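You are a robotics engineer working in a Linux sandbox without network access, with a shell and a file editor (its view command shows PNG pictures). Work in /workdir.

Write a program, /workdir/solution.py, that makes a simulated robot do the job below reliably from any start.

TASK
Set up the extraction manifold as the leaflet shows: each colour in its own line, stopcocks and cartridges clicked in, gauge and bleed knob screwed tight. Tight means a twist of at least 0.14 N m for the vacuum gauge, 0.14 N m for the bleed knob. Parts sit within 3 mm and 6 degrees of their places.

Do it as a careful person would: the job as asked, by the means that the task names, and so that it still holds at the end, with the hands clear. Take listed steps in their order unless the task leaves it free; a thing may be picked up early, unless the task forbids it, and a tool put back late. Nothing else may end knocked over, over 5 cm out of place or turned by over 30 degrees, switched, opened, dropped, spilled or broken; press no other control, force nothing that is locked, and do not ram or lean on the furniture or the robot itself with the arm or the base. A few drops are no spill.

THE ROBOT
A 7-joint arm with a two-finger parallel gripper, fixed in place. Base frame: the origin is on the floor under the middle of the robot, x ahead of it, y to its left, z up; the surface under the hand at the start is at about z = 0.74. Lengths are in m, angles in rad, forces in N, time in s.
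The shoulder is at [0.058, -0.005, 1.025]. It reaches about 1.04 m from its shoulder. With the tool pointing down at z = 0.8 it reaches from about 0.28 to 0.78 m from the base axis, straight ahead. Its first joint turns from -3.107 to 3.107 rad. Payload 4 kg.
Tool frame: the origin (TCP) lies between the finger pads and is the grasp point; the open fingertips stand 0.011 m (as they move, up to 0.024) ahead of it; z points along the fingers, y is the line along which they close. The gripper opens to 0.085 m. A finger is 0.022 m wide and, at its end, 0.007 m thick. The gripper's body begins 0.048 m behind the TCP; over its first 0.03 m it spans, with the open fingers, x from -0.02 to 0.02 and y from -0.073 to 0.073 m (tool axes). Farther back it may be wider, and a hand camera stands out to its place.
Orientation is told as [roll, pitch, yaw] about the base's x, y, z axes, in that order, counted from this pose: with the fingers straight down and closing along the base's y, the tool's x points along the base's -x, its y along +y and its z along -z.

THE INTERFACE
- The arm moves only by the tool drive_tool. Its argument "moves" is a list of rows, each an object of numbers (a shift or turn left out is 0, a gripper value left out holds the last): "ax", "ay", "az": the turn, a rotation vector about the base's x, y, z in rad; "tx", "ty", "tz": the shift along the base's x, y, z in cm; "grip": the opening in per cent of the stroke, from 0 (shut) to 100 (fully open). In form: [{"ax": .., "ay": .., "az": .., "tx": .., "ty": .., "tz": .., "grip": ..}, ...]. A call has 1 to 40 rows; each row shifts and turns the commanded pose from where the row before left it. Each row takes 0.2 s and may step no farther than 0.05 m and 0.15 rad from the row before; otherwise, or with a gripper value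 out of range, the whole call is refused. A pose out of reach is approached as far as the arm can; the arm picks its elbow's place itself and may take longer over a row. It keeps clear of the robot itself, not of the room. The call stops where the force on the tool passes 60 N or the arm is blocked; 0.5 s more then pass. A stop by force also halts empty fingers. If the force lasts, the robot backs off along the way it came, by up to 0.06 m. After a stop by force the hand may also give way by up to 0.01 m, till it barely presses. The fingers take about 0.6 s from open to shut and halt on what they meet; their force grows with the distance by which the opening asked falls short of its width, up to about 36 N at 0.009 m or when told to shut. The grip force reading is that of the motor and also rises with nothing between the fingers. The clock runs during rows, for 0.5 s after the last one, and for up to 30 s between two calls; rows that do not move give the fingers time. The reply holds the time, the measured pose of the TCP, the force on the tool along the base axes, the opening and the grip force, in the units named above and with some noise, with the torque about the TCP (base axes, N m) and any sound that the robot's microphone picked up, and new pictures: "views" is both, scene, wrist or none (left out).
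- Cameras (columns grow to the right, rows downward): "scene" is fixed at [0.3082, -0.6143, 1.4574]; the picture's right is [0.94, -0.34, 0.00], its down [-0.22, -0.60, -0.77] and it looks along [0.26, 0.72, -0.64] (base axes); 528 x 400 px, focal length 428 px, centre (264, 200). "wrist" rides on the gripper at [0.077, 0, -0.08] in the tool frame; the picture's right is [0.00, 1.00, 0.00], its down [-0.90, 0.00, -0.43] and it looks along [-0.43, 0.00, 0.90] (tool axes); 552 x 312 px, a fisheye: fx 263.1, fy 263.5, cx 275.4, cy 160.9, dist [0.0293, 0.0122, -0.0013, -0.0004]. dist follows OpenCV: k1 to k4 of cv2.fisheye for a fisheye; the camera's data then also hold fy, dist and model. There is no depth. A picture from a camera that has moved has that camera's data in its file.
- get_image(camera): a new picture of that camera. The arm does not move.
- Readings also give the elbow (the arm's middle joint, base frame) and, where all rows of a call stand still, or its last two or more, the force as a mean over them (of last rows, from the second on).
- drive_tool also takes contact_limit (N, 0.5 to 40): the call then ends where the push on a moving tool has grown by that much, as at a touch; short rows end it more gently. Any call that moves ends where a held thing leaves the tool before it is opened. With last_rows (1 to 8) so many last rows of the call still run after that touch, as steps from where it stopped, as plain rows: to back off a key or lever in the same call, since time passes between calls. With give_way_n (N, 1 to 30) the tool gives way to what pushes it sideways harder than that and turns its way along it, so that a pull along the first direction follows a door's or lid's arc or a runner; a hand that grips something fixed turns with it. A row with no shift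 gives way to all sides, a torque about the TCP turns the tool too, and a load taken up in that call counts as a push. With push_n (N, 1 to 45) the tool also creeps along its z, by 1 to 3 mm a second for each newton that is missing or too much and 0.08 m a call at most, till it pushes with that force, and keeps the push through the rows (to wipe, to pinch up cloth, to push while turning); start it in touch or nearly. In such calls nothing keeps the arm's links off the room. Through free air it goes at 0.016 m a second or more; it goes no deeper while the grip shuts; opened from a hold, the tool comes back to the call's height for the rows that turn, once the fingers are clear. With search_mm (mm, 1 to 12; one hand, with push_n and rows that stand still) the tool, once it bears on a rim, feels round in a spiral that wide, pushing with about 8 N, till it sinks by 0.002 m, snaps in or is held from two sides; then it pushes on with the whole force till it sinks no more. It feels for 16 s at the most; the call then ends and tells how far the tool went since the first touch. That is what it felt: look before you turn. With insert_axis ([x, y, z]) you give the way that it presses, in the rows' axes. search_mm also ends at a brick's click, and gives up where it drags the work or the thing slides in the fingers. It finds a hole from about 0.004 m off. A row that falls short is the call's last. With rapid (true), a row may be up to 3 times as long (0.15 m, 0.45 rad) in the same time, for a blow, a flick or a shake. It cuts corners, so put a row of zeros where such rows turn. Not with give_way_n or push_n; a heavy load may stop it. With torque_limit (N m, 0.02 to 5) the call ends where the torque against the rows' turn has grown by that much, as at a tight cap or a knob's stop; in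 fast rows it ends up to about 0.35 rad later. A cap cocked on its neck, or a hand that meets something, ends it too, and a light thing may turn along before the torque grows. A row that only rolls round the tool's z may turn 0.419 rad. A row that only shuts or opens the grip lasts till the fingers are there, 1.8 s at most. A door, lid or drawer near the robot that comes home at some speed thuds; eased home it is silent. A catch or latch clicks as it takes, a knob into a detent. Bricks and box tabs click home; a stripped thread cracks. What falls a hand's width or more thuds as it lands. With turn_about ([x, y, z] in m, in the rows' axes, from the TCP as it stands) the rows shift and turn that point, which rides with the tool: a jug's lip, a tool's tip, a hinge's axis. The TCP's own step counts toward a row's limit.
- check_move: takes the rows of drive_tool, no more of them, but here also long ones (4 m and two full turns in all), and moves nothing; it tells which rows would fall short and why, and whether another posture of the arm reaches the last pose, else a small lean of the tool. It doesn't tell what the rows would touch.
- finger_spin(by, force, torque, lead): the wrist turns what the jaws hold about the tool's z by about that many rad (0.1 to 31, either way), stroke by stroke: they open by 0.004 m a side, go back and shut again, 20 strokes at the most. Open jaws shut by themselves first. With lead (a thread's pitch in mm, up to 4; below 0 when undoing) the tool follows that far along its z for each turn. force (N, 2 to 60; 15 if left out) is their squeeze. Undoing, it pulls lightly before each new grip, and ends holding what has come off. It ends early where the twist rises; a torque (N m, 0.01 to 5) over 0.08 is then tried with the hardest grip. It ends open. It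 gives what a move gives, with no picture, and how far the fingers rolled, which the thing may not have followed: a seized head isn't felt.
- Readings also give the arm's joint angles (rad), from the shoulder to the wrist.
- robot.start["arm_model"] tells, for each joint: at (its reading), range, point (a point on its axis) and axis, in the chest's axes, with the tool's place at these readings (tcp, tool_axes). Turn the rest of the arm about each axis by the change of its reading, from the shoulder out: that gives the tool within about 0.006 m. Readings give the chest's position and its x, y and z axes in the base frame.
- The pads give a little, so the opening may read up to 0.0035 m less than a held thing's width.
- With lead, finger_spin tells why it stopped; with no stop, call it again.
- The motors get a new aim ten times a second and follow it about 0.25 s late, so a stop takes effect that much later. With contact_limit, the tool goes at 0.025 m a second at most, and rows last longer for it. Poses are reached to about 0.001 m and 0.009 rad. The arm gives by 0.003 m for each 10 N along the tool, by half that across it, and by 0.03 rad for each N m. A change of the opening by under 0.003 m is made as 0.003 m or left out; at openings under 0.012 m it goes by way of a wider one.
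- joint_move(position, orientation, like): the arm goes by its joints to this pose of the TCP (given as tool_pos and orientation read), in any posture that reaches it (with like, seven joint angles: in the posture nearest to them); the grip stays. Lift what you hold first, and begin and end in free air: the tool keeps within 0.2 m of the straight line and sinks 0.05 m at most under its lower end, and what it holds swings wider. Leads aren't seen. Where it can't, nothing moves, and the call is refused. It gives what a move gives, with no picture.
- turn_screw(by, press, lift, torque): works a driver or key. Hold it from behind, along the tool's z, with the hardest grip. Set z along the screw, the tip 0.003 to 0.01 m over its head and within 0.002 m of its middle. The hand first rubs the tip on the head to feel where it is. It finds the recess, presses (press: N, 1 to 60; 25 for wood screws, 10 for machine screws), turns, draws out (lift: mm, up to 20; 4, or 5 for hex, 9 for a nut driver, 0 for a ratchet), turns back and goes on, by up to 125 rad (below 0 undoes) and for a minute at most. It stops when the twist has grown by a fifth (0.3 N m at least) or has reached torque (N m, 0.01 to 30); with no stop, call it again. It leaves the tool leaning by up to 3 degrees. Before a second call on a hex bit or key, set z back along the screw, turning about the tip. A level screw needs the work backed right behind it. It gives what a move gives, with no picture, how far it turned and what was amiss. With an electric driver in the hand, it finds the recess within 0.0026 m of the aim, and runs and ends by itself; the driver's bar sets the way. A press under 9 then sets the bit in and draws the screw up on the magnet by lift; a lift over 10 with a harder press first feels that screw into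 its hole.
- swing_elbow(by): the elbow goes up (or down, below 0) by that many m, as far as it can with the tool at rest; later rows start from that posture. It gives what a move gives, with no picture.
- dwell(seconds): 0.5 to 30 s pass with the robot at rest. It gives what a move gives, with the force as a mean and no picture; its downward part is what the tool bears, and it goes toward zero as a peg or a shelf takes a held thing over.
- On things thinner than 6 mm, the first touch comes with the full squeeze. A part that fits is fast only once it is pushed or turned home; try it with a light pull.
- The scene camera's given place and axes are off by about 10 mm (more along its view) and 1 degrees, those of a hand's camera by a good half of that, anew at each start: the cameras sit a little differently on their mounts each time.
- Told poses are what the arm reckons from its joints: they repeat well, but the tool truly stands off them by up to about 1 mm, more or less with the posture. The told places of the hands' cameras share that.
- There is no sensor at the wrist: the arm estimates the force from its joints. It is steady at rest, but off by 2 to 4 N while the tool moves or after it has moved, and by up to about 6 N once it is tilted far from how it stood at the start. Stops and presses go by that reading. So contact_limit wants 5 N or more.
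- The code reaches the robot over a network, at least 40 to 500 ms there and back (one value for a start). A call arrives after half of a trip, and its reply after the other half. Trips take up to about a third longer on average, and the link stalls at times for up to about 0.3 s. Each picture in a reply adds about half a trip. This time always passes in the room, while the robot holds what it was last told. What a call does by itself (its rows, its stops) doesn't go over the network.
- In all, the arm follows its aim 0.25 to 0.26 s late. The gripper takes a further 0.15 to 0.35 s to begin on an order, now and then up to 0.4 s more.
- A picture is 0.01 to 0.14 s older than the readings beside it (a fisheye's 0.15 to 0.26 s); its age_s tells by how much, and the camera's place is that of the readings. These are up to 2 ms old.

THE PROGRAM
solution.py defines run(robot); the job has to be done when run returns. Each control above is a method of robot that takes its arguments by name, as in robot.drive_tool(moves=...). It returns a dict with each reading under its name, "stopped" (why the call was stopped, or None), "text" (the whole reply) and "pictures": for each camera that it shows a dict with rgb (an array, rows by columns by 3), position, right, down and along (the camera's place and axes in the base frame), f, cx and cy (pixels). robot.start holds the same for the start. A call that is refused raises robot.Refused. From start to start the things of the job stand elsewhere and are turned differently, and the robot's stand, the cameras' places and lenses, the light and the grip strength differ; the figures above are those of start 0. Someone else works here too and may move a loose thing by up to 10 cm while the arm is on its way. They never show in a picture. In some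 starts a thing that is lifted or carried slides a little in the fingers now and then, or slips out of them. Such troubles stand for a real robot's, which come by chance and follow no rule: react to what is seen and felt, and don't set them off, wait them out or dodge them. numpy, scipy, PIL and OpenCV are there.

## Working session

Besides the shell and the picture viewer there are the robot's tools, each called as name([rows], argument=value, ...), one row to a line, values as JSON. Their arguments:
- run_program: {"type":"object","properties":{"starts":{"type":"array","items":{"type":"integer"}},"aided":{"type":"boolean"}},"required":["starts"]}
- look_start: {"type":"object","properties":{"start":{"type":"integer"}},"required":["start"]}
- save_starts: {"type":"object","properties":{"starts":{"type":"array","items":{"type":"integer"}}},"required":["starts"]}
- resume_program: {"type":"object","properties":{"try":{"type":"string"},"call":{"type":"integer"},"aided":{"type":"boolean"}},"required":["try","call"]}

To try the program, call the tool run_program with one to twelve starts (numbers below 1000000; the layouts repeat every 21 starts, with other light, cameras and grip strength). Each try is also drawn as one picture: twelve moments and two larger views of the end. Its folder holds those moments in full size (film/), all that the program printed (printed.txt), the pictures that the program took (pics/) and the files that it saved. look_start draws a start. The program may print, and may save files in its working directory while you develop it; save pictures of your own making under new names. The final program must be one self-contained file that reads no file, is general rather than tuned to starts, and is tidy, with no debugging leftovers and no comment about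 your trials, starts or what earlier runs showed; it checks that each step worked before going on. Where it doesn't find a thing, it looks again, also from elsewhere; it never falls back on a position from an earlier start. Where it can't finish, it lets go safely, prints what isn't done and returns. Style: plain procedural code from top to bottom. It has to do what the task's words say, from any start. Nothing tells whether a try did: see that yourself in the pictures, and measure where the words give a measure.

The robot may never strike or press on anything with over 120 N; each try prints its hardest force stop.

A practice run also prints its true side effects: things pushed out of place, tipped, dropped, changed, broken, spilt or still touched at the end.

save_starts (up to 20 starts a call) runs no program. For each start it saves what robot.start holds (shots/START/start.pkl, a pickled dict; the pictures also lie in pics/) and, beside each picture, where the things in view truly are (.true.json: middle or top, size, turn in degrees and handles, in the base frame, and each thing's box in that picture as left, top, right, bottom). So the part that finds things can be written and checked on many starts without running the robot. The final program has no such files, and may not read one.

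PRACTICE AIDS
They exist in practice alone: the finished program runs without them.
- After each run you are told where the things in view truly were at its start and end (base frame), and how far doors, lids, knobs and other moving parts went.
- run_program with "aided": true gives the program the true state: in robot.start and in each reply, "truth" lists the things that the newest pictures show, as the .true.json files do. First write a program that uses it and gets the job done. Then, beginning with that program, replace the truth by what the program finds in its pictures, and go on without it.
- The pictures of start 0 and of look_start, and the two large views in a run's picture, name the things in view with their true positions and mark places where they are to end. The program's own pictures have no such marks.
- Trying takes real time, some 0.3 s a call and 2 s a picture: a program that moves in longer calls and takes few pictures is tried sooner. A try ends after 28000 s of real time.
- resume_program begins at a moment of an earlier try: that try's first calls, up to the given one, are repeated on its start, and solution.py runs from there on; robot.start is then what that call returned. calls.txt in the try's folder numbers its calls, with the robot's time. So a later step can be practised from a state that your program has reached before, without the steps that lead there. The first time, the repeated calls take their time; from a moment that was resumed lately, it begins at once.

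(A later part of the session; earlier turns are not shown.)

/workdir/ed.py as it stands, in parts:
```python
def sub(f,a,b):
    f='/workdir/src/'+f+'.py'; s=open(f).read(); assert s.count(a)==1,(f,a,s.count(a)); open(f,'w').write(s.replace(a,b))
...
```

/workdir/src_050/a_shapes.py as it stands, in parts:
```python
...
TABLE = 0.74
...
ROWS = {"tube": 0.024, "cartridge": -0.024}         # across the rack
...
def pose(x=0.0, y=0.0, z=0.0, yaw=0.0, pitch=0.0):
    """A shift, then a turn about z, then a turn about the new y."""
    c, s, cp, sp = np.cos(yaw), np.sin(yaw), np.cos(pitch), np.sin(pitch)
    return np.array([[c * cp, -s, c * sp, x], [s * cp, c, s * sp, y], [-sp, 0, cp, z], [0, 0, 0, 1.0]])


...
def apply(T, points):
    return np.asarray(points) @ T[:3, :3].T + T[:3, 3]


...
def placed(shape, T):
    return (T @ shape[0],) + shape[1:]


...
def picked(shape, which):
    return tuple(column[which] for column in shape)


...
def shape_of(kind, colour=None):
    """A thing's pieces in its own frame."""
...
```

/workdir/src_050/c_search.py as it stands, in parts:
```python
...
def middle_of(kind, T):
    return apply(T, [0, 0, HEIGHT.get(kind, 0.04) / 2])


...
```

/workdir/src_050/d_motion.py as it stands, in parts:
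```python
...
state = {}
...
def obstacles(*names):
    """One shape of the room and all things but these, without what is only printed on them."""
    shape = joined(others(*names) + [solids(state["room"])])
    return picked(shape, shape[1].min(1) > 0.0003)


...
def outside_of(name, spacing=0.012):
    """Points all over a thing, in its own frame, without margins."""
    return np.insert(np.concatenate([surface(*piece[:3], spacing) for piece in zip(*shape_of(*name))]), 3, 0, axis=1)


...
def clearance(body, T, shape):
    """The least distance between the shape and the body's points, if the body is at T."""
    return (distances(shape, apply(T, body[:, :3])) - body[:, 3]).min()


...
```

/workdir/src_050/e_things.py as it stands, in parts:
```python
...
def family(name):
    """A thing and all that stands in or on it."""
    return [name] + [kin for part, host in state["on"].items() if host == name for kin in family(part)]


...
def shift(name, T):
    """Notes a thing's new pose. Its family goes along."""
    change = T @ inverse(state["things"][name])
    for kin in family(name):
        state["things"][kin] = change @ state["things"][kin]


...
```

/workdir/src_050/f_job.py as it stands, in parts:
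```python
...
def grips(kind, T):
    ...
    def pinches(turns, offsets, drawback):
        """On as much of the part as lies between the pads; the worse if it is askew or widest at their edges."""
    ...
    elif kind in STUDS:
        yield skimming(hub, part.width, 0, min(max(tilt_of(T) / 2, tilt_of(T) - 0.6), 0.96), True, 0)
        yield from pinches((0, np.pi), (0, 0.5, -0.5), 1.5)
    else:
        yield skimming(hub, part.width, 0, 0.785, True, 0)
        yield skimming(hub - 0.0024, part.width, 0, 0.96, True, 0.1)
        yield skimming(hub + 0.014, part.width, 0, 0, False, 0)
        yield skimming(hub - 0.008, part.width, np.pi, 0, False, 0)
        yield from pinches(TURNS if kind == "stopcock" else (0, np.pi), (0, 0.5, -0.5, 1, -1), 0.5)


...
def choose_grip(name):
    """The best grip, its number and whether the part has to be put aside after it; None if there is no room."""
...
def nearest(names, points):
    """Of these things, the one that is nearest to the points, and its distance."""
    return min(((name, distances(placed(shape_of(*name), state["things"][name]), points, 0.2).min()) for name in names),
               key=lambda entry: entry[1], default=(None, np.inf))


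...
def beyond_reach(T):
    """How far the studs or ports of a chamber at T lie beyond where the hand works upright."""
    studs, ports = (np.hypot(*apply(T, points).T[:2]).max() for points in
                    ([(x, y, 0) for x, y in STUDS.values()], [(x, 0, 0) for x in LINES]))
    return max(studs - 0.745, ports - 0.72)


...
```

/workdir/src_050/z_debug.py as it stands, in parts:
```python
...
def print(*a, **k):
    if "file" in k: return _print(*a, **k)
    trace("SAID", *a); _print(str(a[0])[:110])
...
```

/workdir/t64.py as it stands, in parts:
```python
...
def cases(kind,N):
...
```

```bash
cd /workdir && cat > e1.py <<'E'
from ed import *
sub('f_job','''        yield from pinches(TURNS if kind == "stopcock" else (0, np.pi), (0, 0.5, -0.5, 1, -1), 0.5)
''','''        turns = {"stopcock": TURNS, "cup": TURNS[::6]}.get(kind, TURNS[::12])
        yield from pinches(turns, (0, 0.5, -0.5, 1, -1), 0.5)
''')
E
cat ed.py; python3 e1.py; (python3 t64.py cup 20 > /tmp/a.txt &  python3 t64.py cup 20 1 > /tmp/b.txt; wait); cat /tmp/a.txt; tail -1 /tmp/b.txt
```

```text
def sub(f,a,b):
    f='/workdir/src/'+f+'.py'; s=open(f).read(); assert s.count(a)==1,(f,a,s.count(a)); open(f,'w').write(s.replace(a,b))
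def cut(f,a,b,new):
    """replace from the text a up to (not including) the text b"""
    f='/workdir/src/'+f+'.py'; s=open(f).read(); i=s.index(a); j=s.index(b,i+1) if b else len(s); open(f,'w').write(s[:i]+new+s[j:])
2014 ('cup', 2) [ 0.634 -0.108] -27 ('chamber',) 0.027 in chamber frame [0.178 0.026]
2014 ('cup', 1) [ 0.577 -0.089] 153 ('chamber',) 0.026 in chamber frame [ 0.159 -0.031]
2014 ('cup', 2) [ 0.695 -0.145] 0 ('leaflet',) 0.029 in chamber frame [0.214 0.088]
2021 ('cup', 0) [ 0.58  -0.074] -155 ('chamber',) 0.020 in chamber frame [-0.128  0.026]
2039 ('cup', 3) [ 0.576 -0.266] -125 ('holder',) 0.019 in chamber frame [ 0.406 -0.048]
2039 ('cup', 1) [ 0.575 -0.192] -118 ('holder',) 0.019 in chamber frame [ 0.331 -0.049]
2039 ('cup', 0) [ 0.649 -0.041] -17 ('chamber',) 0.025 in chamber frame [0.18  0.023]
2039 ('cup', 3) [ 0.604 -0.011] -122 ('chamber',) 0.019 in chamber frame [ 0.151 -0.022]
2050 ('cup', 1) [0.638 0.036] -119 ('chamber',) 0.037 in chamber frame [0.122 0.079]
2050 ('cup', 1) [0.585 0.024] -123 ('chamber',) 0.026 in chamber frame [0.134 0.026]
2050 ('cup', 0) [0.551 0.029] -147 ('chamber',) 0.021 in chamber frame [ 0.129 -0.008]
2050 ('cup', 2) [ 0.545 -0.374] 157 ('apparatus',) 0.027 in chamber frame [ 0.533 -0.013]
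2086 ('cup', 1) [ 0.663 -0.042] -1 ('holder',) 0.028 in chamber frame [-0.185 -0.037]
2088 ('cup', 2) [0.528 0.048] -129 ('chamber',) 0.021 in chamber frame [ 0.089 -0.066]
2098 ('cup', 0) [ 0.672 -0.051] -59 ('chamber',) 0.022 in chamber frame [0.118 0.064]
2098 ('cup', 0) [ 0.651 -0.102] 145 ('chamber',) 0.041 in chamber frame [0.17  0.044]
2098 ('cup', 0) [ 0.697 -0.078] -54 ('leaflet',) 0.024 in chamber frame [0.145 0.09 ]
2098 ('cup', 0) [ 0.677 -0.127] -160 ('leaflet',) 0.044 in chamber frame [0.194 0.071]
2102 ('cup', 0) [0.656 0.013] -176 ('chamber',) 0.018 in chamber frame [0.126 0.029]
2102 ('cup', 0) [ 0.653 -0.046] 140 ('chamber',) 0.032 in chamber frame [0.185 0.027]
2110 ('cup', 0) [0.499 0.013] 138 ('chamber',) 0.031 in chamber frame [ 0.156 -0.036]
2116 ('cup', 0) [ 0.688 -0.103] 140 ('leaflet',) 0.025 in chamber frame [0.193 0.112]
2123 ('cup', 2) [ 0.576 -0.2  ] 120 ('holder',) 0.019 in chamber frame [ 0.352 -0.035]
2123 ('cup', 0) [0.676 0.003] -153 ('chamber',) 0.039 in chamber frame [0.145 0.058]
cup 238 hit 73 no grip Counter({'chamber': 15, 'leaflet': 4, 'holder': 4, 'apparatus': 1}) aside 123 28.36370873451233
cup 234 hit 81 no grip Counter({'chamber': 10, 'leaflet': 5, 'holder': 2}) aside 138 27.23647427558899
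```

```bash
cd /workdir && cat > e1.py <<'E'
from ed import *
sub('f_job','''        turns = {"stopcock": TURNS, "cup": TURNS[::6]}.get(kind, TURNS[::12])
        yield from pinches(turns, (0, 0.5, -0.5, 1, -1), 0.5)
''','''        yield from pinches((0, np.pi) if kind in ROWS else TURNS, (0, 0.5, -0.5, 1, -1), 0.5)
''')
E
python3 e1.py; cat > t65.py <<'E'
from t64 import *
n=0; res=collections.Counter()
for d,name,T,hit in cases(kind,N):
    n+=1
    if choose_grip(name): continue
    ch=('chamber',); things=state['things']; start=things[ch]; body=outside_of(ch); shape=obstacles(name,*family(ch)); standing=picked(shape,shape[0][:,2,3]>TABLE)
    mine=placed(shape_of(*name),T); ok=[]
    for sense in (-1,1):
        touch=False
        for k in range(1,9):
            G=start@pose(sense*0.02*k)
            if clearance(body,G,standing)<0.004 or beyond_reach(G)>0.01: break
            touch|=clearance(body,G,mine)<0; shift(ch,G)
            if choose_grip(name): ok.append((sense*2*k,bool(touch))); break
        shift(ch,start)
    res['none' if not ok else 'touch' if all(t for _,t in ok) else 'free']+=1
    near,dist=nearest([n for n in things if n!=name and n[0] not in('carrier','lid') and n not in state['on']],middle_of(kind,T)[None])
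    print(d[-4:],name,near,'%.3f'%dist,apply(inverse(start),middle_of(kind,T))[:2].round(3),ok)
print(n,res,time.time()-t0)
E
(python3 t65.py cup 30 > /tmp/a.txt &  python3 t65.py stopcock 25 > /tmp/b.txt; wait); cat /tmp/a.txt /tmp/b.txt
```

```text
2021 ('cup', 1) ('leaflet',) 0.018 [-0.467 -0.141] []
2039 ('cup', 0) ('chamber',) 0.029 [0.137 0.031] [(-4, False)]
2088 ('cup', 0) ('chamber',) 0.028 [0.136 0.035] [(-2, False)]
2098 ('cup', 0) ('chamber',) 0.020 [0.152 0.023] [(-2, False)]
2110 ('cup', 1) ('chamber',) 0.027 [ 0.137 -0.021] [(-2, False)]
2116 ('cup', 1) ('chamber',) 0.021 [ 0.136 -0.01 ] [(-4, True)]
355 Counter({'free': 4, 'none': 1, 'touch': 1}) 202.63794350624084
2039 ('stopcock', 2) ('chamber',) 0.018 [0.149 0.02 ] [(-2, False)]
2039 ('stopcock', 3) ('chamber',) 0.023 [0.141 0.02 ] [(-4, False)]
2050 ('stopcock', 0) ('chamber',) 0.013 [0.082 0.057] [(-6, False)]
2086 ('stopcock', 1) ('cup', 0) 0.019 [-0.209  0.104] []
2088 ('stopcock', 2) ('holder',) 0.019 [0.379 0.04 ] []
2102 ('stopcock', 3) ('chamber',) 0.051 [0.143 0.082] [(-2, False)]
2102 ('stopcock', 3) ('chamber',) 0.017 [0.152 0.021] [(-2, False)]
2110 ('stopcock', 1) ('holder',) 0.014 [0.222 0.007] [(-4, False)]
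2116 ('stopcock', 3) ('chamber',) 0.023 [ 0.184 -0.015] [(-2, False)]
2116 ('stopcock', 3) ('chamber',) 0.024 [0.132 0.022] [(-4, False)]
2123 ('stopcock', 3) ('chamber',) 0.034 [0.148 0.037] [(-2, False)]
2123 ('stopcock', 2) ('chamber',) 0.028 [0.136 0.029] []
2123 ('stopcock', 2) ('chamber',) 0.020 [0.145 0.02 ] [(-2, False)]
2123 ('stopcock', 2) ('chamber',) 0.023 [0.149 0.025] [(-2, False)]
297 Counter({'free': 11, 'none': 3}) 269.43148159980774
```

```bash
cd /workdir && ls && wc -l src/*.py && cat build.py && cat src/d_motion.py
```

```text
ba0.py
bench.py
build.py
cam.py
ch12.npy
crop.py
dev.py
e1.py
ed.py
ex.py
exp.py
lg.py
lib0.py
lib1.py
m1.py
m2.py
m3.py
m4.py
m5.py
meas.py
mont.py
mos.py
mount12.npy
pa.py
par.sh
pb.py
pc.py
pd.py
pics
plan.py
runs
seq.py
shots
solution.py
src
src_030
src_034
src_037
src_038
src_042
src_050
start0
sv.py
t1.py
t10.py
t11.py
t12.py
t13.py
t14.py
t15.py
t16.py
t17.py
t18.py
t19.py
t2.py
t20.py
t21.py
t22.py
t23.py
t24.py
t25.py
t26.py
t27.py
t28.py
t29.py
t3.py
t30.py
t31.py
t32.py
t33.py
t34.py
t35.py
t36.py
t37.py
t38.py
t39.py
t4.py
t40.py
t41.py
t42.py
t43.py
t44.py
t45.py
t46.py
t47.py
t48.py
t49.py
t5.py
t50.py
t51.py
t52.py
t53.py
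t54.py
t55.py
t56.py
t57.py
t58.py
t59.py
t6.py
t60.py
t61.py
t62.py
t63.py
t64.py
t65.py
t7.py
t8.py
t9.py
tr.sh
tune.py
v
vf.py
x1.py
x2.py
zoom.py
  328 src/a_shapes.py
  157 src/b_vision.py
  249 src/c_search.py
  271 src/d_motion.py
  221 src/e_things.py
  678 src/f_job.py
   60 src/z_debug.py
 1964 total
import sys,glob
final='final' in sys.argv
out=''
for f in sorted(glob.glob('/workdir/src/*.py')):
    if final and 'debug' in f: continue
    out+=''.join(l for l in open(f) if not(final and '#DBG' in l))
open('/workdir/solution.py','w').write(out); compile(out,'s','exec'); print(len(out.split('\n')),'lines')


# ---------------------------------------------------------------- the arm

DOWN = np.diag([-1.0, 1, -1, 1])
SHOULDER = np.array([0.06, 0, 1.0248])
UPPER_ARM, FOREARM, WRIST_TO_TCP = 0.4207, 0.3144, 0.3095
LIMITS = np.array([3.05, 2.2, 3.05, 2.53, 3.05, 2.04, 3.05])

# What the program knows; filled by run().
#   robot, tool, gap, joints    the robot and its last readings
#   mount, gain                 the hand camera's error on its mount, and the gains that undo its colour cast
#   room, end, area, litter     the furniture, the table's left end, its usable part, and spots of other things on it
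#   things, on                  each thing's pose by its name, and what it stands in or on
#   fallen, missed              the parts that may rest in any way, and the grips that have failed
#   held, hold, grasped         the part in the hand, and its pose in the tool's frame, now and when it was taken
#   origin, rest                where that part was taken from, and how it is to be put aside
state = {}


def posture(T):
    """Joint angles that put the tool at T with the elbow up."""
    wrist = T[:3, 3] - WRIST_TO_TCP * T[:3, 2] - SHOULDER
    bend = np.arccos(np.clip((wrist @ wrist - UPPER_ARM ** 2 - FOREARM ** 2) / (2 * UPPER_ARM * FOREARM), -1, 1))
    turn = np.arctan2(wrist[1], wrist[0])
    lean = (np.arctan2(np.hypot(*wrist[:2]), wrist[2])
            - np.arctan2(FOREARM * np.sin(bend), UPPER_ARM + FOREARM * np.cos(bend)))
    M = inverse(pose(yaw=turn, pitch=lean + bend)) @ T @ pose(yaw=np.pi)
    twist, nod, roll = -np.arctan2(M[1, 2], M[0, 2]), np.arccos(np.clip(M[2, 2], -1, 1)), -np.arctan2(M[2, 1], -M[2, 0])
    both = (np.array([turn, lean, 0, bend, twist, nod, roll]),
            np.array([turn, lean, 0, bend, wrap(twist + np.pi), -nod, wrap(roll + np.pi)]))
    return max(both, key=lambda joints: min(leeway(joints), 0.3) - 0.05 * abs(joints[4]))


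def leeway(joints):
    """How far the joints are from their limits and the elbow from straight."""
    return min((LIMITS - abs(joints)).min(), joints[3] - 0.2)


def tool_at(joints):
    """The tool's pose at these joint angles."""
    elbow = pose(*SHOULDER, *joints[:2]) @ pose(z=UPPER_ARM, yaw=-joints[2], pitch=joints[3])
    wrist = elbow @ pose(z=FOREARM, yaw=-joints[4], pitch=joints[5])
    return wrist @ pose(z=WRIST_TO_TCP, yaw=np.pi - joints[6])


def within_reach(T):
    """T, drawn in toward the robot as far as the arm's length and the wrist's bend need."""
    wrist = T[:3, 3] - WRIST_TO_TCP * T[:3, 2] - SHOULDER
    out = np.hypot(*wrist[:2])
    most = min(np.sqrt(max(0.729 ** 2 - wrist[2] ** 2, 0)), out)
    for allowed in most - np.arange(0, 0.2, 0.01):
        drawn = pose(*wrist[:2] * (allowed / out - 1)) @ T
        if abs(posture(drawn)[5]) < LIMITS[5] - 0.04:
            break
    return drawn


def note(reply):
    """Takes over a reply's readings. A part that has slipped out is first sought at the nearer end of its way."""
    tool = pose(*reply["tool_pos"])
    tool[:3, :3] = Rotation.from_euler("xyz", reply["orientation"]).as_matrix()
    state.update(tool=tool @ DOWN, gap=reply["finger_gap"], joints=np.array(reply["joint angles"]))
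    name, things = state["held"], state["things"]
    if name and ("left the tool" in (reply["stopped"] or "") or state["gap"] < PARTS[name[0]].width - 0.003):
        things[name] = min(state["origin"], seat_of(name), key=lambda T: apart(T, things[name]))
        state["fallen"].add(name)
        state["held"] = None
        raise Stuck("it slipped out of the fingers")
    if name:
        things[name] = state["tool"] @ state["hold"]
    return reply


def call(control, **arguments):
    return note(getattr(state["robot"], control)(**arguments))


def move(*goals, step=0.04, gap=None, **options):
    """Drives the tool in straight lines through the goals."""
    rows, here = [], state["tool"]
    for goal in goals:
        change = np.r_[goal[:3, 3] - here[:3, 3], unscrew(goal @ inverse(here))[3:]]
        count = int(max(1, np.ceil(np.linalg.norm(change[:3]) / step), np.ceil(np.linalg.norm(change[3:]) / 0.14)))
        change = change * [100, 100, 100, 1, 1, 1] / count
        rows += [dict(zip(("tx", "ty", "tz", "ax", "ay", "az"), change.tolist())) for _ in range(count)]
        here = goal
    if gap is not None:
        rows[0]["grip"] = min(100 * gap / OPEN, 100)
    for first in range(0, len(rows), 40):
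        reply = call("drive_tool", moves=rows[first:first + 40], **options)
        if reply["stopped"]:
            break
    return reply


def jaws(gap):
    return call("drive_tool", moves=[{"grip": float(np.clip(100 * gap / OPEN, 0, 100))}])


def photograph():
    """A picture from the hand camera, with the arm at rest."""
    raw = call("drive_tool", moves=[{}], views="wrist")["pictures"]["wrist"]
    picture = develop(raw, state["tool"], state["gap"], state["gain"])
    if state["gain"] is None:
        state["gain"] = picture["gain"]
    picture["pose"] = picture["told"] @ state["mount"]
    trace_picture(picture)  #DBG
    return picture


# ---------------------------------------------------------------- keeping clear

def called(name):
    return name[0] if len(name) == 1 else f"{name[0]} of the {COLOURS[name[1]]} line"


def others(*names):
    """The shapes of all known things but these, where they are."""
    return [placed(shape_of(*name), T) for name, T in state["things"].items() if name not in names]


def obstacles(*names):
    """One shape of the room and all things but these, without what is only printed on them."""
    shape = joined(others(*names) + [solids(state["room"])])
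    return picked(shape, shape[1].min(1) > 0.0003)


@functools.lru_cache(None)
def outside_of(name, spacing=0.012):
    """Points all over a thing, in its own frame, without margins."""
    return np.insert(np.concatenate([surface(*piece[:3], spacing) for piece in zip(*shape_of(*name))]), 3, 0, axis=1)


def laden_hand():
    """The hand as it is, with what it holds."""
    body = hand(round(state["gap"], 3))
    if state["held"]:
        body = np.r_[body, np.insert(apply(state["hold"], outside_of(state["held"])[:, :3]), 3, 0, axis=1)]
    return body


def clearance(body, T, shape):
    """The least distance between the shape and the body's points, if the body is at T."""
    return (distances(shape, apply(T, body[:, :3])) - body[:, 3]).min()


def ease(T, rise=0.03):
    """How well the arm can work at T and a little above: about 0.5 at best, minus infinity if not at all."""
    joints = posture(T)
    room = min(leeway(joints), leeway(posture(raised(T, rise))))
    if room < 0.05 or T[2, 2] > -0.55:
        return -np.inf
    lean, stiff_wrist = np.arccos(min(-T[2, 2], 1)), max(0.3 - abs(joints[5]), 0)
    return 0.5 * min(room / 0.45, 1) - 0.6 * lean - 0.02 * abs(joints[6]) - stiff_wrist


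def crowding(T, gap, shape, back=UP):
    """How tight it is for the hand to come to T, at last from this direction: 0 to 1, infinity if it would touch."""
    least = 0.015
    for offset in (0 * back, 0.012 * back, 0.03 * back, 0.06 * back, 0.06 * back + 0.04 * UP):
        least = min(least, clearance(hand(round(gap, 3)), pose(*offset) @ T, shape))
        if least < 0.001:
            return np.inf
    return 1 - np.sqrt(least / 0.015)


def best_of(options, loss):
    """Of the options (merit, item), the one whose merit is highest after its item's loss."""
    best = (-np.inf, None)
    for merit, item in sorted(options, key=lambda option: -option[0]):
        if merit > best[0]:
            best = max(best, (merit - loss(item), item), key=lambda option: option[0])
    return best


def ascent(T, level):
    """Poses from T up to a level, drawing in where the arm can't reach."""
    rise = level - T[2, 3]
    return [within_reach(raised(T, height)) for height in np.linspace(0, rise, int(np.ceil(rise / 0.035)) + 1)[1:]] \
        if rise > 0.002 else []


def travel(goal):
    """Takes the hand, with what it holds, up, across and down to the goal.

    A long way leads over whatever low thing may have been put there unseen.
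    """
    body, shape, start = laden_hand(), obstacles(state["held"]), state["tool"]
    wanted = min(clearance(body, start, shape), clearance(body, goal, shape), 0.02) - 0.002
    if abs(posture(goal) - posture(start)).max() < 0.35 and abs(posture(goal) - state["joints"]).max() < 0.7 and all(
            clearance(body, start @ screw(share * unscrew(inverse(start) @ goal)), shape) > wanted
            for share in np.linspace(0, 1, 8)):
        return follow([goal])
    routes, unseen = [], TABLE + min(0.03 + apart(start, goal) / 2, 0.1)
    cluttered = joined([shape, solids([box(0.2, 1.2, -1, 1, 0.6, unseen, PLAIN)])])
    for level in np.arange(min(start[2, 3], goal[2, 3]), 1.2, 0.025):
        up, down = ascent(start, level), ascent(goal, level)
        first, last = ([start] + up)[-1], ([goal] + down)[-1]
        begin = state["joints"] + (posture(first) - posture(start)) * [1, 1, 0, 1, 0, 0, 0]
        begin[5] -= np.cos(begin[4]) * (begin - state["joints"])[[1, 3]].sum()
        error = first[:3, 3] - tool_at(begin)[:3, 3]
        across = [pose(*(1 - share) * error) @ tool_at(begin + share * (posture(last) - begin))
                  for share in np.linspace(0, 1, 21)]
        margin = min([clearance(body, T, cluttered) - 0.022 for T in across]
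                     + [clearance(body, T, shape) - min(wanted, 0.002) for T in up + down])
        routes.append((min(margin, 0), -level, up, across, down))
        if margin >= 0:
            break
    _, _, up, across, down = max(routes, key=lambda route: route[:2])
    trace_route(routes)  #DBG
    if up:
        follow(up)
    arrived(by_joints(across[-1]) or move(*across[1:]), across[-1])
    if down:
        follow(down[-2::-1] + [goal])


def by_joints(goal):
    """The reply to a move by the joints; None if it is refused."""
    orientation = Rotation.from_matrix((goal @ DOWN)[:3, :3]).as_euler("xyz")
    try:
        return call("joint_move", position=goal[:3, 3].tolist(), orientation=orientation.tolist(),
                    like=posture(goal).tolist())
    except state["robot"].Refused:
        trace("   REFUSED", state["tool"][:3, 3], state["joints"], goal[:3, 3], posture(goal))  #DBG
        return None


def follow(path):
    """Drives along a free path. Where the arm falls short, it tries short steps, and then its joints."""
    goal, reply = path[-1], move(*path)
    if apart(state["tool"], goal) > 0.01 and not reply["stopped"]:
        trace("   SHORT1", state["tool"][:3, 3] * 100, goal[:3, 3] * 100, goal[:3, 2], state["joints"], posture(goal), repr(reply["text"][250:400]))  #DBG
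        reply = move(goal, step=0.01)
    if apart(state["tool"], goal) > 0.01 and not reply["stopped"]:
        trace("   SHORT2", state["tool"][:3, 3] * 100, state["joints"], repr(reply["text"][250:400]))  #DBG
        reply = by_joints(goal) or reply
    arrived(reply, goal)


def arrived(reply, goal, within=0.01):
    if apart(state["tool"], goal) > within:
        trace("   SHORT", state["tool"][:3, 3] * 100, goal[:3, 3] * 100, goal[:3, 2], state["joints"], posture(goal), repr(reply["text"][250:400]))  #DBG
        raise Stuck(f"the arm stopped short ({reply['stopped'] or 'out of reach'})")


def view_pose(point, distance, yaw, lean):
    """The tool's pose from which the camera looks at the point."""
    return pose(*point, yaw, lean) @ DOWN @ pose(*-(CAMERA + distance * SIGHT))


def overhead(x, y):
    """A picture straight down from high over the table."""
    travel(within_reach(view_pose((x, y, TABLE), 0.4, np.pi, 0.447)))
    return photograph()


def look_at(point, distance, yaw=np.pi, lean=0.0):
    """A picture of the point from about that distance and lean, the yaw counted from the point's bearing."""
    body, shape, options = laden_hand(), obstacles(state["held"]), []
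    for more, turn, tip in itertools.product((0, 0.03, 0.07, 0.12), (0, -0.3, 0.3, -0.8, 0.8), (0, 0.3, 0.6)):
        T = within_reach(view_pose(point, distance + more, np.arctan2(point[1], point[0]) + yaw + turn, lean + tip))
        off = np.linalg.norm(np.cross(point - apply(T, CAMERA), T[:3, :3] @ SIGHT))
        folded = max(posture(T)[3] - 2.25, 0)
        options.append((min(ease(T, 0), -1) - 10 * (more + off) - abs(turn) - tip - 5 * folded, T))
    _, T = best_of(options, lambda T: 0 if clearance(body, T, shape) > 0.025 else np.inf)
    if T is None:
        return overhead(*point[:2])
    travel(T)
    return photograph()
```

```bash
cd /workdir && cat src/f_job.py | head -360
```

```text
# ---------------------------------------------------------------- taking hold

TURNS = np.arange(24) * np.pi / 12
FLATS = (np.arange(8) + 0.5) * np.pi / 4    # of a stopcock's hub
BODY, HANDLE = [0, 1, 2], [3, 4]            # a stopcock's pieces

# The tool's pose, the width between the pads, whether the part can be set upright from this grip,
# how much worse it is than the best one, and the direction from which the hand comes to it.
Grip = collections.namedtuple("Grip", "tool width final drawback back", defaults=[UP])


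def tilt_of(T):
    return np.arccos(np.clip(T[2, 2], -1, 1))


def to_be_righted(kind, T):
    """Whether a part has to be turned toward upright on the table before it can be set in."""
    return kind in ("tube", *STUDS) or not lies(T)


def grips(kind, T):
    """The ways to hold a part that is at T, the best first. From the final ones it can be set upright."""
    part, floor = PARTS[kind], floor_under(kind, T)

    def skimming(level, width, turn, lean, final, drawback):
        """The pads' lowest corners lie under this level of the part and clear its floor."""
        x, y, z = apply(T, [0, 0, level])
        corner = pose(x, y, max(z - 0.011, floor + 0.0012), heading_of(T) + turn, lean)
        return Grip(corner @ DOWN @ pose(np.copysign(0.011, lean), 0, -fingertip(width)), width, final, drawback)

    def pinches(turns, offsets, drawback):
        """On as much of the part as lies between the pads; the worse if it is askew or widest at their edges."""
        *place, height = middle_of(kind, T)
        for lean, turn, share in itertools.product((0, 0.25, -0.25, 0.5, -0.5, 0.785, -0.785), turns, offsets):
            lift = 0.011 * np.sin(lean)
            tips = (pose(*place, max(height - 0.011, floor + 0.0012) + abs(lift), heading_of(T) + turn)
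                    @ pose(share * (0.007 + 0.15 * HEIGHT[kind] * np.cos(turn) ** 2) - lift, pitch=lean) @ DOWN)
            x, y, z = apply(inverse(tips) @ T, outside_of((kind, 0), 0.003)[:, :3]).T
            between, inner = (y[np.minimum(0.011 - abs(x), -z) > inset] for inset in (-0.001, 0.003))
            if len(inner):
                width = np.ptp(between)
                unsteady = 150 * (width - np.ptp(inner)) + 2.5 * np.sin(2 * turn) ** 4 * lies(T) + 0.2 * abs(share)
                tool = tips @ pose(0, between.min() + width / 2, -fingertip(width))
                yield Grip(tool, width, False, drawback + unsteady, -tool[:3, 2])

    hub = 0.0335 if kind == "stopcock" else max(part.level + 0.003, 0.0195)
    if stands(T):
        for lean, yaw in itertools.product((0, 0.15, 0.3, 0.45, 0.6, 0.785), TURNS):
            tips = pose(*apply(T, [0, 0, part.level + 0.009 * lean * (kind == "lid")]), yaw, lean) @ DOWN
            yield Grip(tips @ pose(z=-fingertip(part.width)), part.width, True, 0)
    elif not lies(T):
        yield from (skimming(hub, 0.026 if kind == "stopcock" else part.width, turn, 0.96, True, 0) for turn in TURNS)
        yield from pinches(TURNS[::2], [0], 1.5)
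    elif kind in STUDS:
        yield skimming(hub, part.width, 0, min(max(tilt_of(T) / 2, tilt_of(T) - 0.6), 0.96), True, 0)
        yield from pinches((0, np.pi), (0, 0.5, -0.5), 1.5)
    else:
        yield skimming(hub, part.width, 0, 0.785, True, 0)
        yield skimming(hub - 0.0024, part.width, 0, 0.96, True, 0.1)
        yield skimming(hub + 0.014, part.width, 0, 0, False, 0)
        yield skimming(hub - 0.008, part.width, np.pi, 0, False, 0)
        yield from pinches((0, np.pi) if kind in ROWS else TURNS, (0, 0.5, -0.5, 1, -1), 0.5)


def seat_of(name):
    """Where a part comes to rest in its place, before it is pushed or screwed home."""
    part = PARTS[name[0]]
    x, y = STUDS.get(name[0], (LINES[name[1]] if len(name) > 1 else 0, 0))
    return state["things"][part.host,] @ pose(x, y, part.height)


def placing(name, hold):
    """The merit and the tool's pose of the best way to set a part in from this hold."""
    part, shape = PARTS[name[0]], obstacles(name)
    if name[0] in STUDS and hold[2, 2] > -0.998:
        return -np.inf, None
    goals = [seat_of(name) @ pose(yaw=turn) @ inverse(hold) for turn in (TURNS if name[0] in HEIGHT else [0])]
    return best_of([(ease(T, part.depth + 0.03), T) for T in goals], lambda T: crowding(T, part.width + 0.01, shape))


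def tightness(way, shape):
    """How much a grip suffers from what stands around; steeply so in the last millimetres."""
    tight = crowding(way.tool, way.width + 0.011, shape, way.back)
    return tight + 8 * max(tight - 0.55, 0)


def choose_grip(name):
    """The best grip, its number and whether the part has to be put aside after it; None if there is no room."""
    T, shape, onward = state["things"][name], obstacles(name), {}

    def loss(option):
        way, number, aside = option
        tight, hold = tightness(way, shape), inverse(way.tool) @ T
        if aside or tight == np.inf:
            return tight
        key = round(hold[0, 2], 1) if name[0] in HEIGHT else number
        if key not in onward:
            onward[key] = placing(name, hold)[0]
        return tight + 0.5 - onward[key]

    options = []
    for number, way in enumerate(grips(name[0], T)):
        merit = ease(way.tool, 0.06) - way.drawback - 2 * state["missed"][name, number]
        detour = 2 if way.final and not stands(T) and to_be_righted(name[0], T) else 3
        options += [(merit - detour, (way, number, True))] + [(merit, (way, number, False))] * way.final
    return best_of(options, loss)[1]


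def way_out():
    """The nearest pose of the tool, level with the present one, from which the held part can go straight up."""
    body, shape, start = laden_hand(), obstacles(state["held"]), state["tool"]
    least = min(clearance(body, raised(start, 0.005), shape) - 0.002, 0.003)
    for distance, turn in itertools.product(np.arange(0, 0.11, 0.02), TURNS[::2]):
        across = [pose(d * np.cos(turn), d * np.sin(turn)) @ start for d in np.linspace(0, distance, 5)]
        path = [raised(T, 0.005) for T in across] + [raised(across[-1], up) for up in np.arange(0.015, 0.1, 0.01)]
        if ease(across[-1]) > -np.inf and all(clearance(body, T, shape) > least for T in path):
            return across[-1]
    return start


def take(name):
    """Picks a part up. Gives whether it has to be put aside and taken again."""
    kind, things = name[0], state["things"]
    if kind in STUDS and name in state["on"]:
        raise Stuck("it is caught on its thread")
    for attempt in range(4):
        locate(name)
        planned, choice = things[name], choose_grip(name)
        if choice is None:
            raise Stuck("there is no room to take hold of it")
        way, number, aside = choice
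        trace("grip", name, (number, aside))  #DBG
        jaws(max(way.width + 0.011, 0.045))
        travel(pose(*0.06 * way.back) @ way.tool)
        met = recheck(name, photograph(), middle_of(kind, planned))
        if share_of(met) > 0.2 - 0.04 * attempt and apart(planned, things[name]) < 0.005:
            break
    else:
        raise Stuck("it looks different from each side")
    way = way._replace(tool=pose(*middle_of(kind, things[name]) - middle_of(kind, planned)) @ way.tool)
    state["missed"][name, number] += 1
    move(pose(*0.04 * way.back) @ way.tool, gap=way.width + 0.011)
    move(pose(*0.025 * way.back) @ way.tool)
    arrived(move(way.tool, step=0.005, contact_limit=8), way.tool, 0.003)
    jaws(way.width - 0.005 if kind == "cup" or aside else 0)
    if PARTS[kind].width < state["gap"] < way.width - 0.004:
        jaws(PARTS[kind].width - 0.005)
    trace_grasp(name, way)  #DBG
    if not PARTS[kind].width - 0.003 < state["gap"] < way.width + 0.003:
        state["fallen"].add(name)
        raise Stuck("the fingers missed it")
    state["missed"].clear()
    state["fallen"].discard(name)
    hold = inverse(state["tool"]) @ things[name]
    if way.final:
        hold = screw([0, 0, 0, *np.cross(hold[:3, 2], hold[:3, 2] * [1, 0, 1])]) @ hold
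        hold[1, 3] = 0
    state["on"].pop(name, None)
    state.update(held=name, hold=hold, grasped=hold)
    free = way_out()
    righting = min(tilt_of(things[name]), np.pi / 2) if way.final and to_be_righted(kind, things[name]) else 0
    state.update(origin=free @ hold, rest=free @ pose(pitch=-righting) @ hold)
    if apart(free, state["tool"]) > 0.01:
        trace("   WAY OUT", free[:3, 3] - state["tool"][:3, 3])  #DBG
        move(raised(state["tool"], 0.005), raised(free, 0.005), step=0.005, contact_limit=8)
    move(*ascent(state["tool"], state["tool"][2, 3] + 0.05), step=0.02)
    return aside


def let_go():
    """Opens the fingers and draws them up."""
    state["held"] = None
    jaws(state["gap"] + 0.01)
    move(*ascent(state["tool"], state["tool"][2, 3] + 0.04), step=0.02)


def put_down(T):
    """Lowers the held part till it rests, about at T, and lets go."""
    goal = T @ inverse(state["hold"])
    travel(raised(goal, 0.05))
    move(raised(goal, -0.001), step=0.005, contact_limit=6)
    let_go()


def unload():
    """Frees the hand after a mishap: a part that isn't in its seat goes back where it was taken from."""
    try:
        if state["held"] and state["held"] not in state["on"]:
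            put_down(state["origin"])
    except Stuck as trouble:
        print(f"While putting a part back: {trouble}.")
    let_go()


def from_chamber(T):
    return distances(placed(shape_of("chamber"), state["things"]["chamber",]), T[None, :3, 3], 0.2)[0]


def spare_place(name, kept_free):
    """A place on the table for the held part, clear of the shapes to be kept free, where it is easy to take again."""
    shape, body, back = joined([obstacles(name)] + kept_free), outside_of(name), inverse(state["hold"])
    rest, lowest = state["rest"], apply(state["rest"], body[:, :3])[:, 2].min()
    rest = inverse(pose(*middle_of(name[0], rest)[:2], lowest - TABLE, heading_of(rest))) @ rest
    standing, options = picked(shape, shape[0][:, 2, 3] > TABLE), []
    for x, y in itertools.product(*(np.arange(a + 0.04, b - 0.04, 0.03) for a, b in state["area"].T)):
        tidy = (abs(state["litter"] - (x, y)).max(1) > 0.025 + HEIGHT.get(name[0], 0) / 2).all()
        for turn in TURNS[::2] if tidy and 0.35 < np.hypot(x, y) < 0.75 else ():
            T = pose(x, y, 0, np.arctan2(y, x) + turn) @ rest
            to_edge = (apply(T, body[:, :3])[:, :2] - state["area"][0]).min() + 0.02
            room = min(clearance(body[::3], T, standing), to_edge)
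            if room > 0.015:
                onward = 0 if stands(T) else max(ease(next(grips(name[0], T)).tool, 0.06), -3)
                merit = ease(T @ back) + onward + 30 * room + 3 * min(from_chamber(T), 0.12)
                options.append((merit - apart(T, state["origin"]), T))
    _, T = best_of(options, lambda T: crowding(T @ back, state["gap"] + 0.01, shape)
                   + (0 if stands(T) else crowding(next(grips(name[0], T)).tool, 0.045, shape)))
    if T is None:
        raise Stuck("there is no room to put it aside")
    return T


def put_aside(name, kept_free):
    take(name)
    put_down(spare_place(name, kept_free))


def movable_parts():
    """The parts that stand in nothing and that there is room to take."""
    return [name for name in state["things"] if name[0] in PARTS and name not in state["on"] and choose_grip(name)]


def nearest(names, points):
    """Of these things, the one that is nearest to the points, and its distance."""
    return min(((name, distances(placed(shape_of(*name), state["things"][name]), points, 0.2).min()) for name in names),
               key=lambda entry: entry[1], default=(None, np.inf))


def make_room(name):
    """Puts aside the nearest loose part that hems a part in."""
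    point = middle_of(name[0], state["things"][name])
    other, distance = nearest(movable_parts(), point[None])
    if distance < 0.1:
        trace("make room", other)  #DBG
        put_aside(other, [solids([cylinder(0.1, TABLE, TABLE + 0.1, PLAIN, *point[:2])])])


# ---------------------------------------------------------------- setting in

def regard_hold(picture):
    """Corrects how the held part sits in the fingers, in which it may have slid or tipped. Gives whether it shows.

    One picture hardly tells its distance, so it is taken to have moved sideways only where it is seen
    from above and that fits much better.
    """
    name, tool = state["held"], state["tool"]
    frame, grasped = pose(*apply(tool, [0, 0, 0.015]), yaw_of(tool)), tool @ state["grasped"]

    def best_fit(asides, spreads):
        found = []
        for aside, drop in itertools.product(asides, (0, 0.006, -0.006, 0.012)):
            start = frame @ pose(aside, 0, -drop) @ inverse(frame) @ grasped
            T, met = fit(shape_of(*name), start, [picture], spreads, frame, others(name))
            found.append((share_of(met) - 10 * abs(drop), T))
        return max(found, key=lambda entry: entry[0])

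    slender = name[0] in HEIGHT and name[0] != "stopcock"
    tip, spin = 0.003 if slender and stands(state["origin"]) else 0.03, 0 if slender else 0.15
    spreads = (0.0001, 0, 0.003, 0, 0, 0) if name[0] in STUDS else (0.0003, 0.0006, 0.003, tip, tip, spin)
    share, T = best_fit([0], spreads)
    freer, slid = best_fit((0, 0.006, -0.006, 0.011, -0.011), (0.003, 0.0006, 0.003, tip, 0.05, spin))
    moved = abs((inverse(frame) @ slid @ inverse(grasped) @ frame)[0, 3])
    sideways = tool[2, 2] < -0.85 and moved > 0.004 and freer > max(share + 0.12, 0.4)
    if sideways:
        trace("   SIDEWAYS", share, freer)  #DBG
        share, T, state["grasped"] = freer, slid, inverse(tool) @ slid
    trace_fit("hold", name, T, share, [picture], grasped)  #DBG
    if share > SEEN:
        state["things"][name], state["hold"] = T, inverse(tool) @ T
    if sideways and name[0] in STUDS or share <= SEEN and name[0] not in HEIGHT:
        raise Stuck("it has shifted in the fingers")
    return share > SEEN


def lined_up(name):
    """The tool's pose that brings the held part to its seat; a round part keeps its turn."""
    seat = seat_of(name)
    if name[0] in HEIGHT:
        seat = seat @ pose(yaw=yaw_of(inverse(seat) @ state["things"][name]))
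    return seat @ inverse(state["hold"])


def hover(name):
    """Brings the held part over its seat. Gives whether the thing that takes it seems to be there."""
    _, goal = placing(name, state["hold"])
    if goal is None:
        raise Stuck("there is no room to set it in")
    travel(raised(goal, PARTS[name[0]].depth + 0.03))
    picture = photograph()
    met = recheck((PARTS[name[0]].host,), picture, seat_of(name)[:3, 3])
    regard_hold(picture)
    return len(met) <= 50 or share_of(met) > SEEN


def set_in(name):
    """Lowers the held part into its seat, looking at both on the way.

    Where it meets the rim, it is tried a little nearer or farther, which the pictures tell least well.
    """
    part = PARTS[name[0]]
    if not hover(name):
        locate((part.host,))
        hover(name)
    nudges = [(along, 0) for along in (0, 1, -1, 2, -2, 3, -3)]
    nudges += itertools.product((0.5, -0.5, 1.5, -1.5), (0.8, -0.8))
    for along, across in nudges:
        move(raised(lined_up(name), part.depth + 0.01), step=0.01)
        picture = photograph()
        recheck((part.host,), picture, seat_of(name)[:3, 3])
        regard_hold(picture)
        goal = pose(*apply(pose(yaw=yaw_of(state["tool"])), [0.0013 * along, 0.0013 * across, 0])) @ lined_up(name)
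        move(raised(goal, part.depth + 0.005), step=0.003)
        if part.depth > 0.02:
            move(raised(goal, 0.008), step=0.005, contact_limit=6)
        reply = move(raised(goal, -0.009), step=0.002, contact_limit=6)
        left = state["tool"][2, 3] - goal[2, 3]
        trace_seat(name, left, reply)  #DBG
        allowed = max(part.depth / 2, 0.003) + 0.005 * (name[0] in STUDS)
        if reply["stopped"] and (click_cartridge(name) if name[0] == "cartridge" else left < allowed):
            state["on"][name] = (part.host,)
            return
        move(raised(goal, part.depth + 0.02), step=0.01)
    raise Stuck("it doesn't go in")


def clicks():
    """Pushes the held part down firmly. Gives whether it clicked."""
    reply = move(raised(state["tool"], -0.03), step=0.0015, contact_limit=31)
    trace_reply("push", reply)  #DBG
    return "snap" in reply["text"]


def click_cartridge(name):
    """Pushes the held cartridge home. Gives whether it is in, rather than on the stopcock's rim.

    If it goes in but slides in the fingers before it clicks, the shut fingers press on its top.
    """
    seat = seat_of(name)
    if not clicks():
        seen = regard_hold(photograph())
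        if not seen or apart(state["things"][name], seat) > 0.004 or tilt_of(state["things"][name]) > 0.07:
            return False
        state["on"][name] = ("lid",)
        let_go()
        jaws(0)
        top = pose(*apply(seat, [0, 0, HEIGHT["cartridge"] + 0.014]) - state["tool"][:3, 3]) @ state["tool"]
        move(top @ pose(z=-fingertip(0)))
        pressed = clicks()
        let_go()
```

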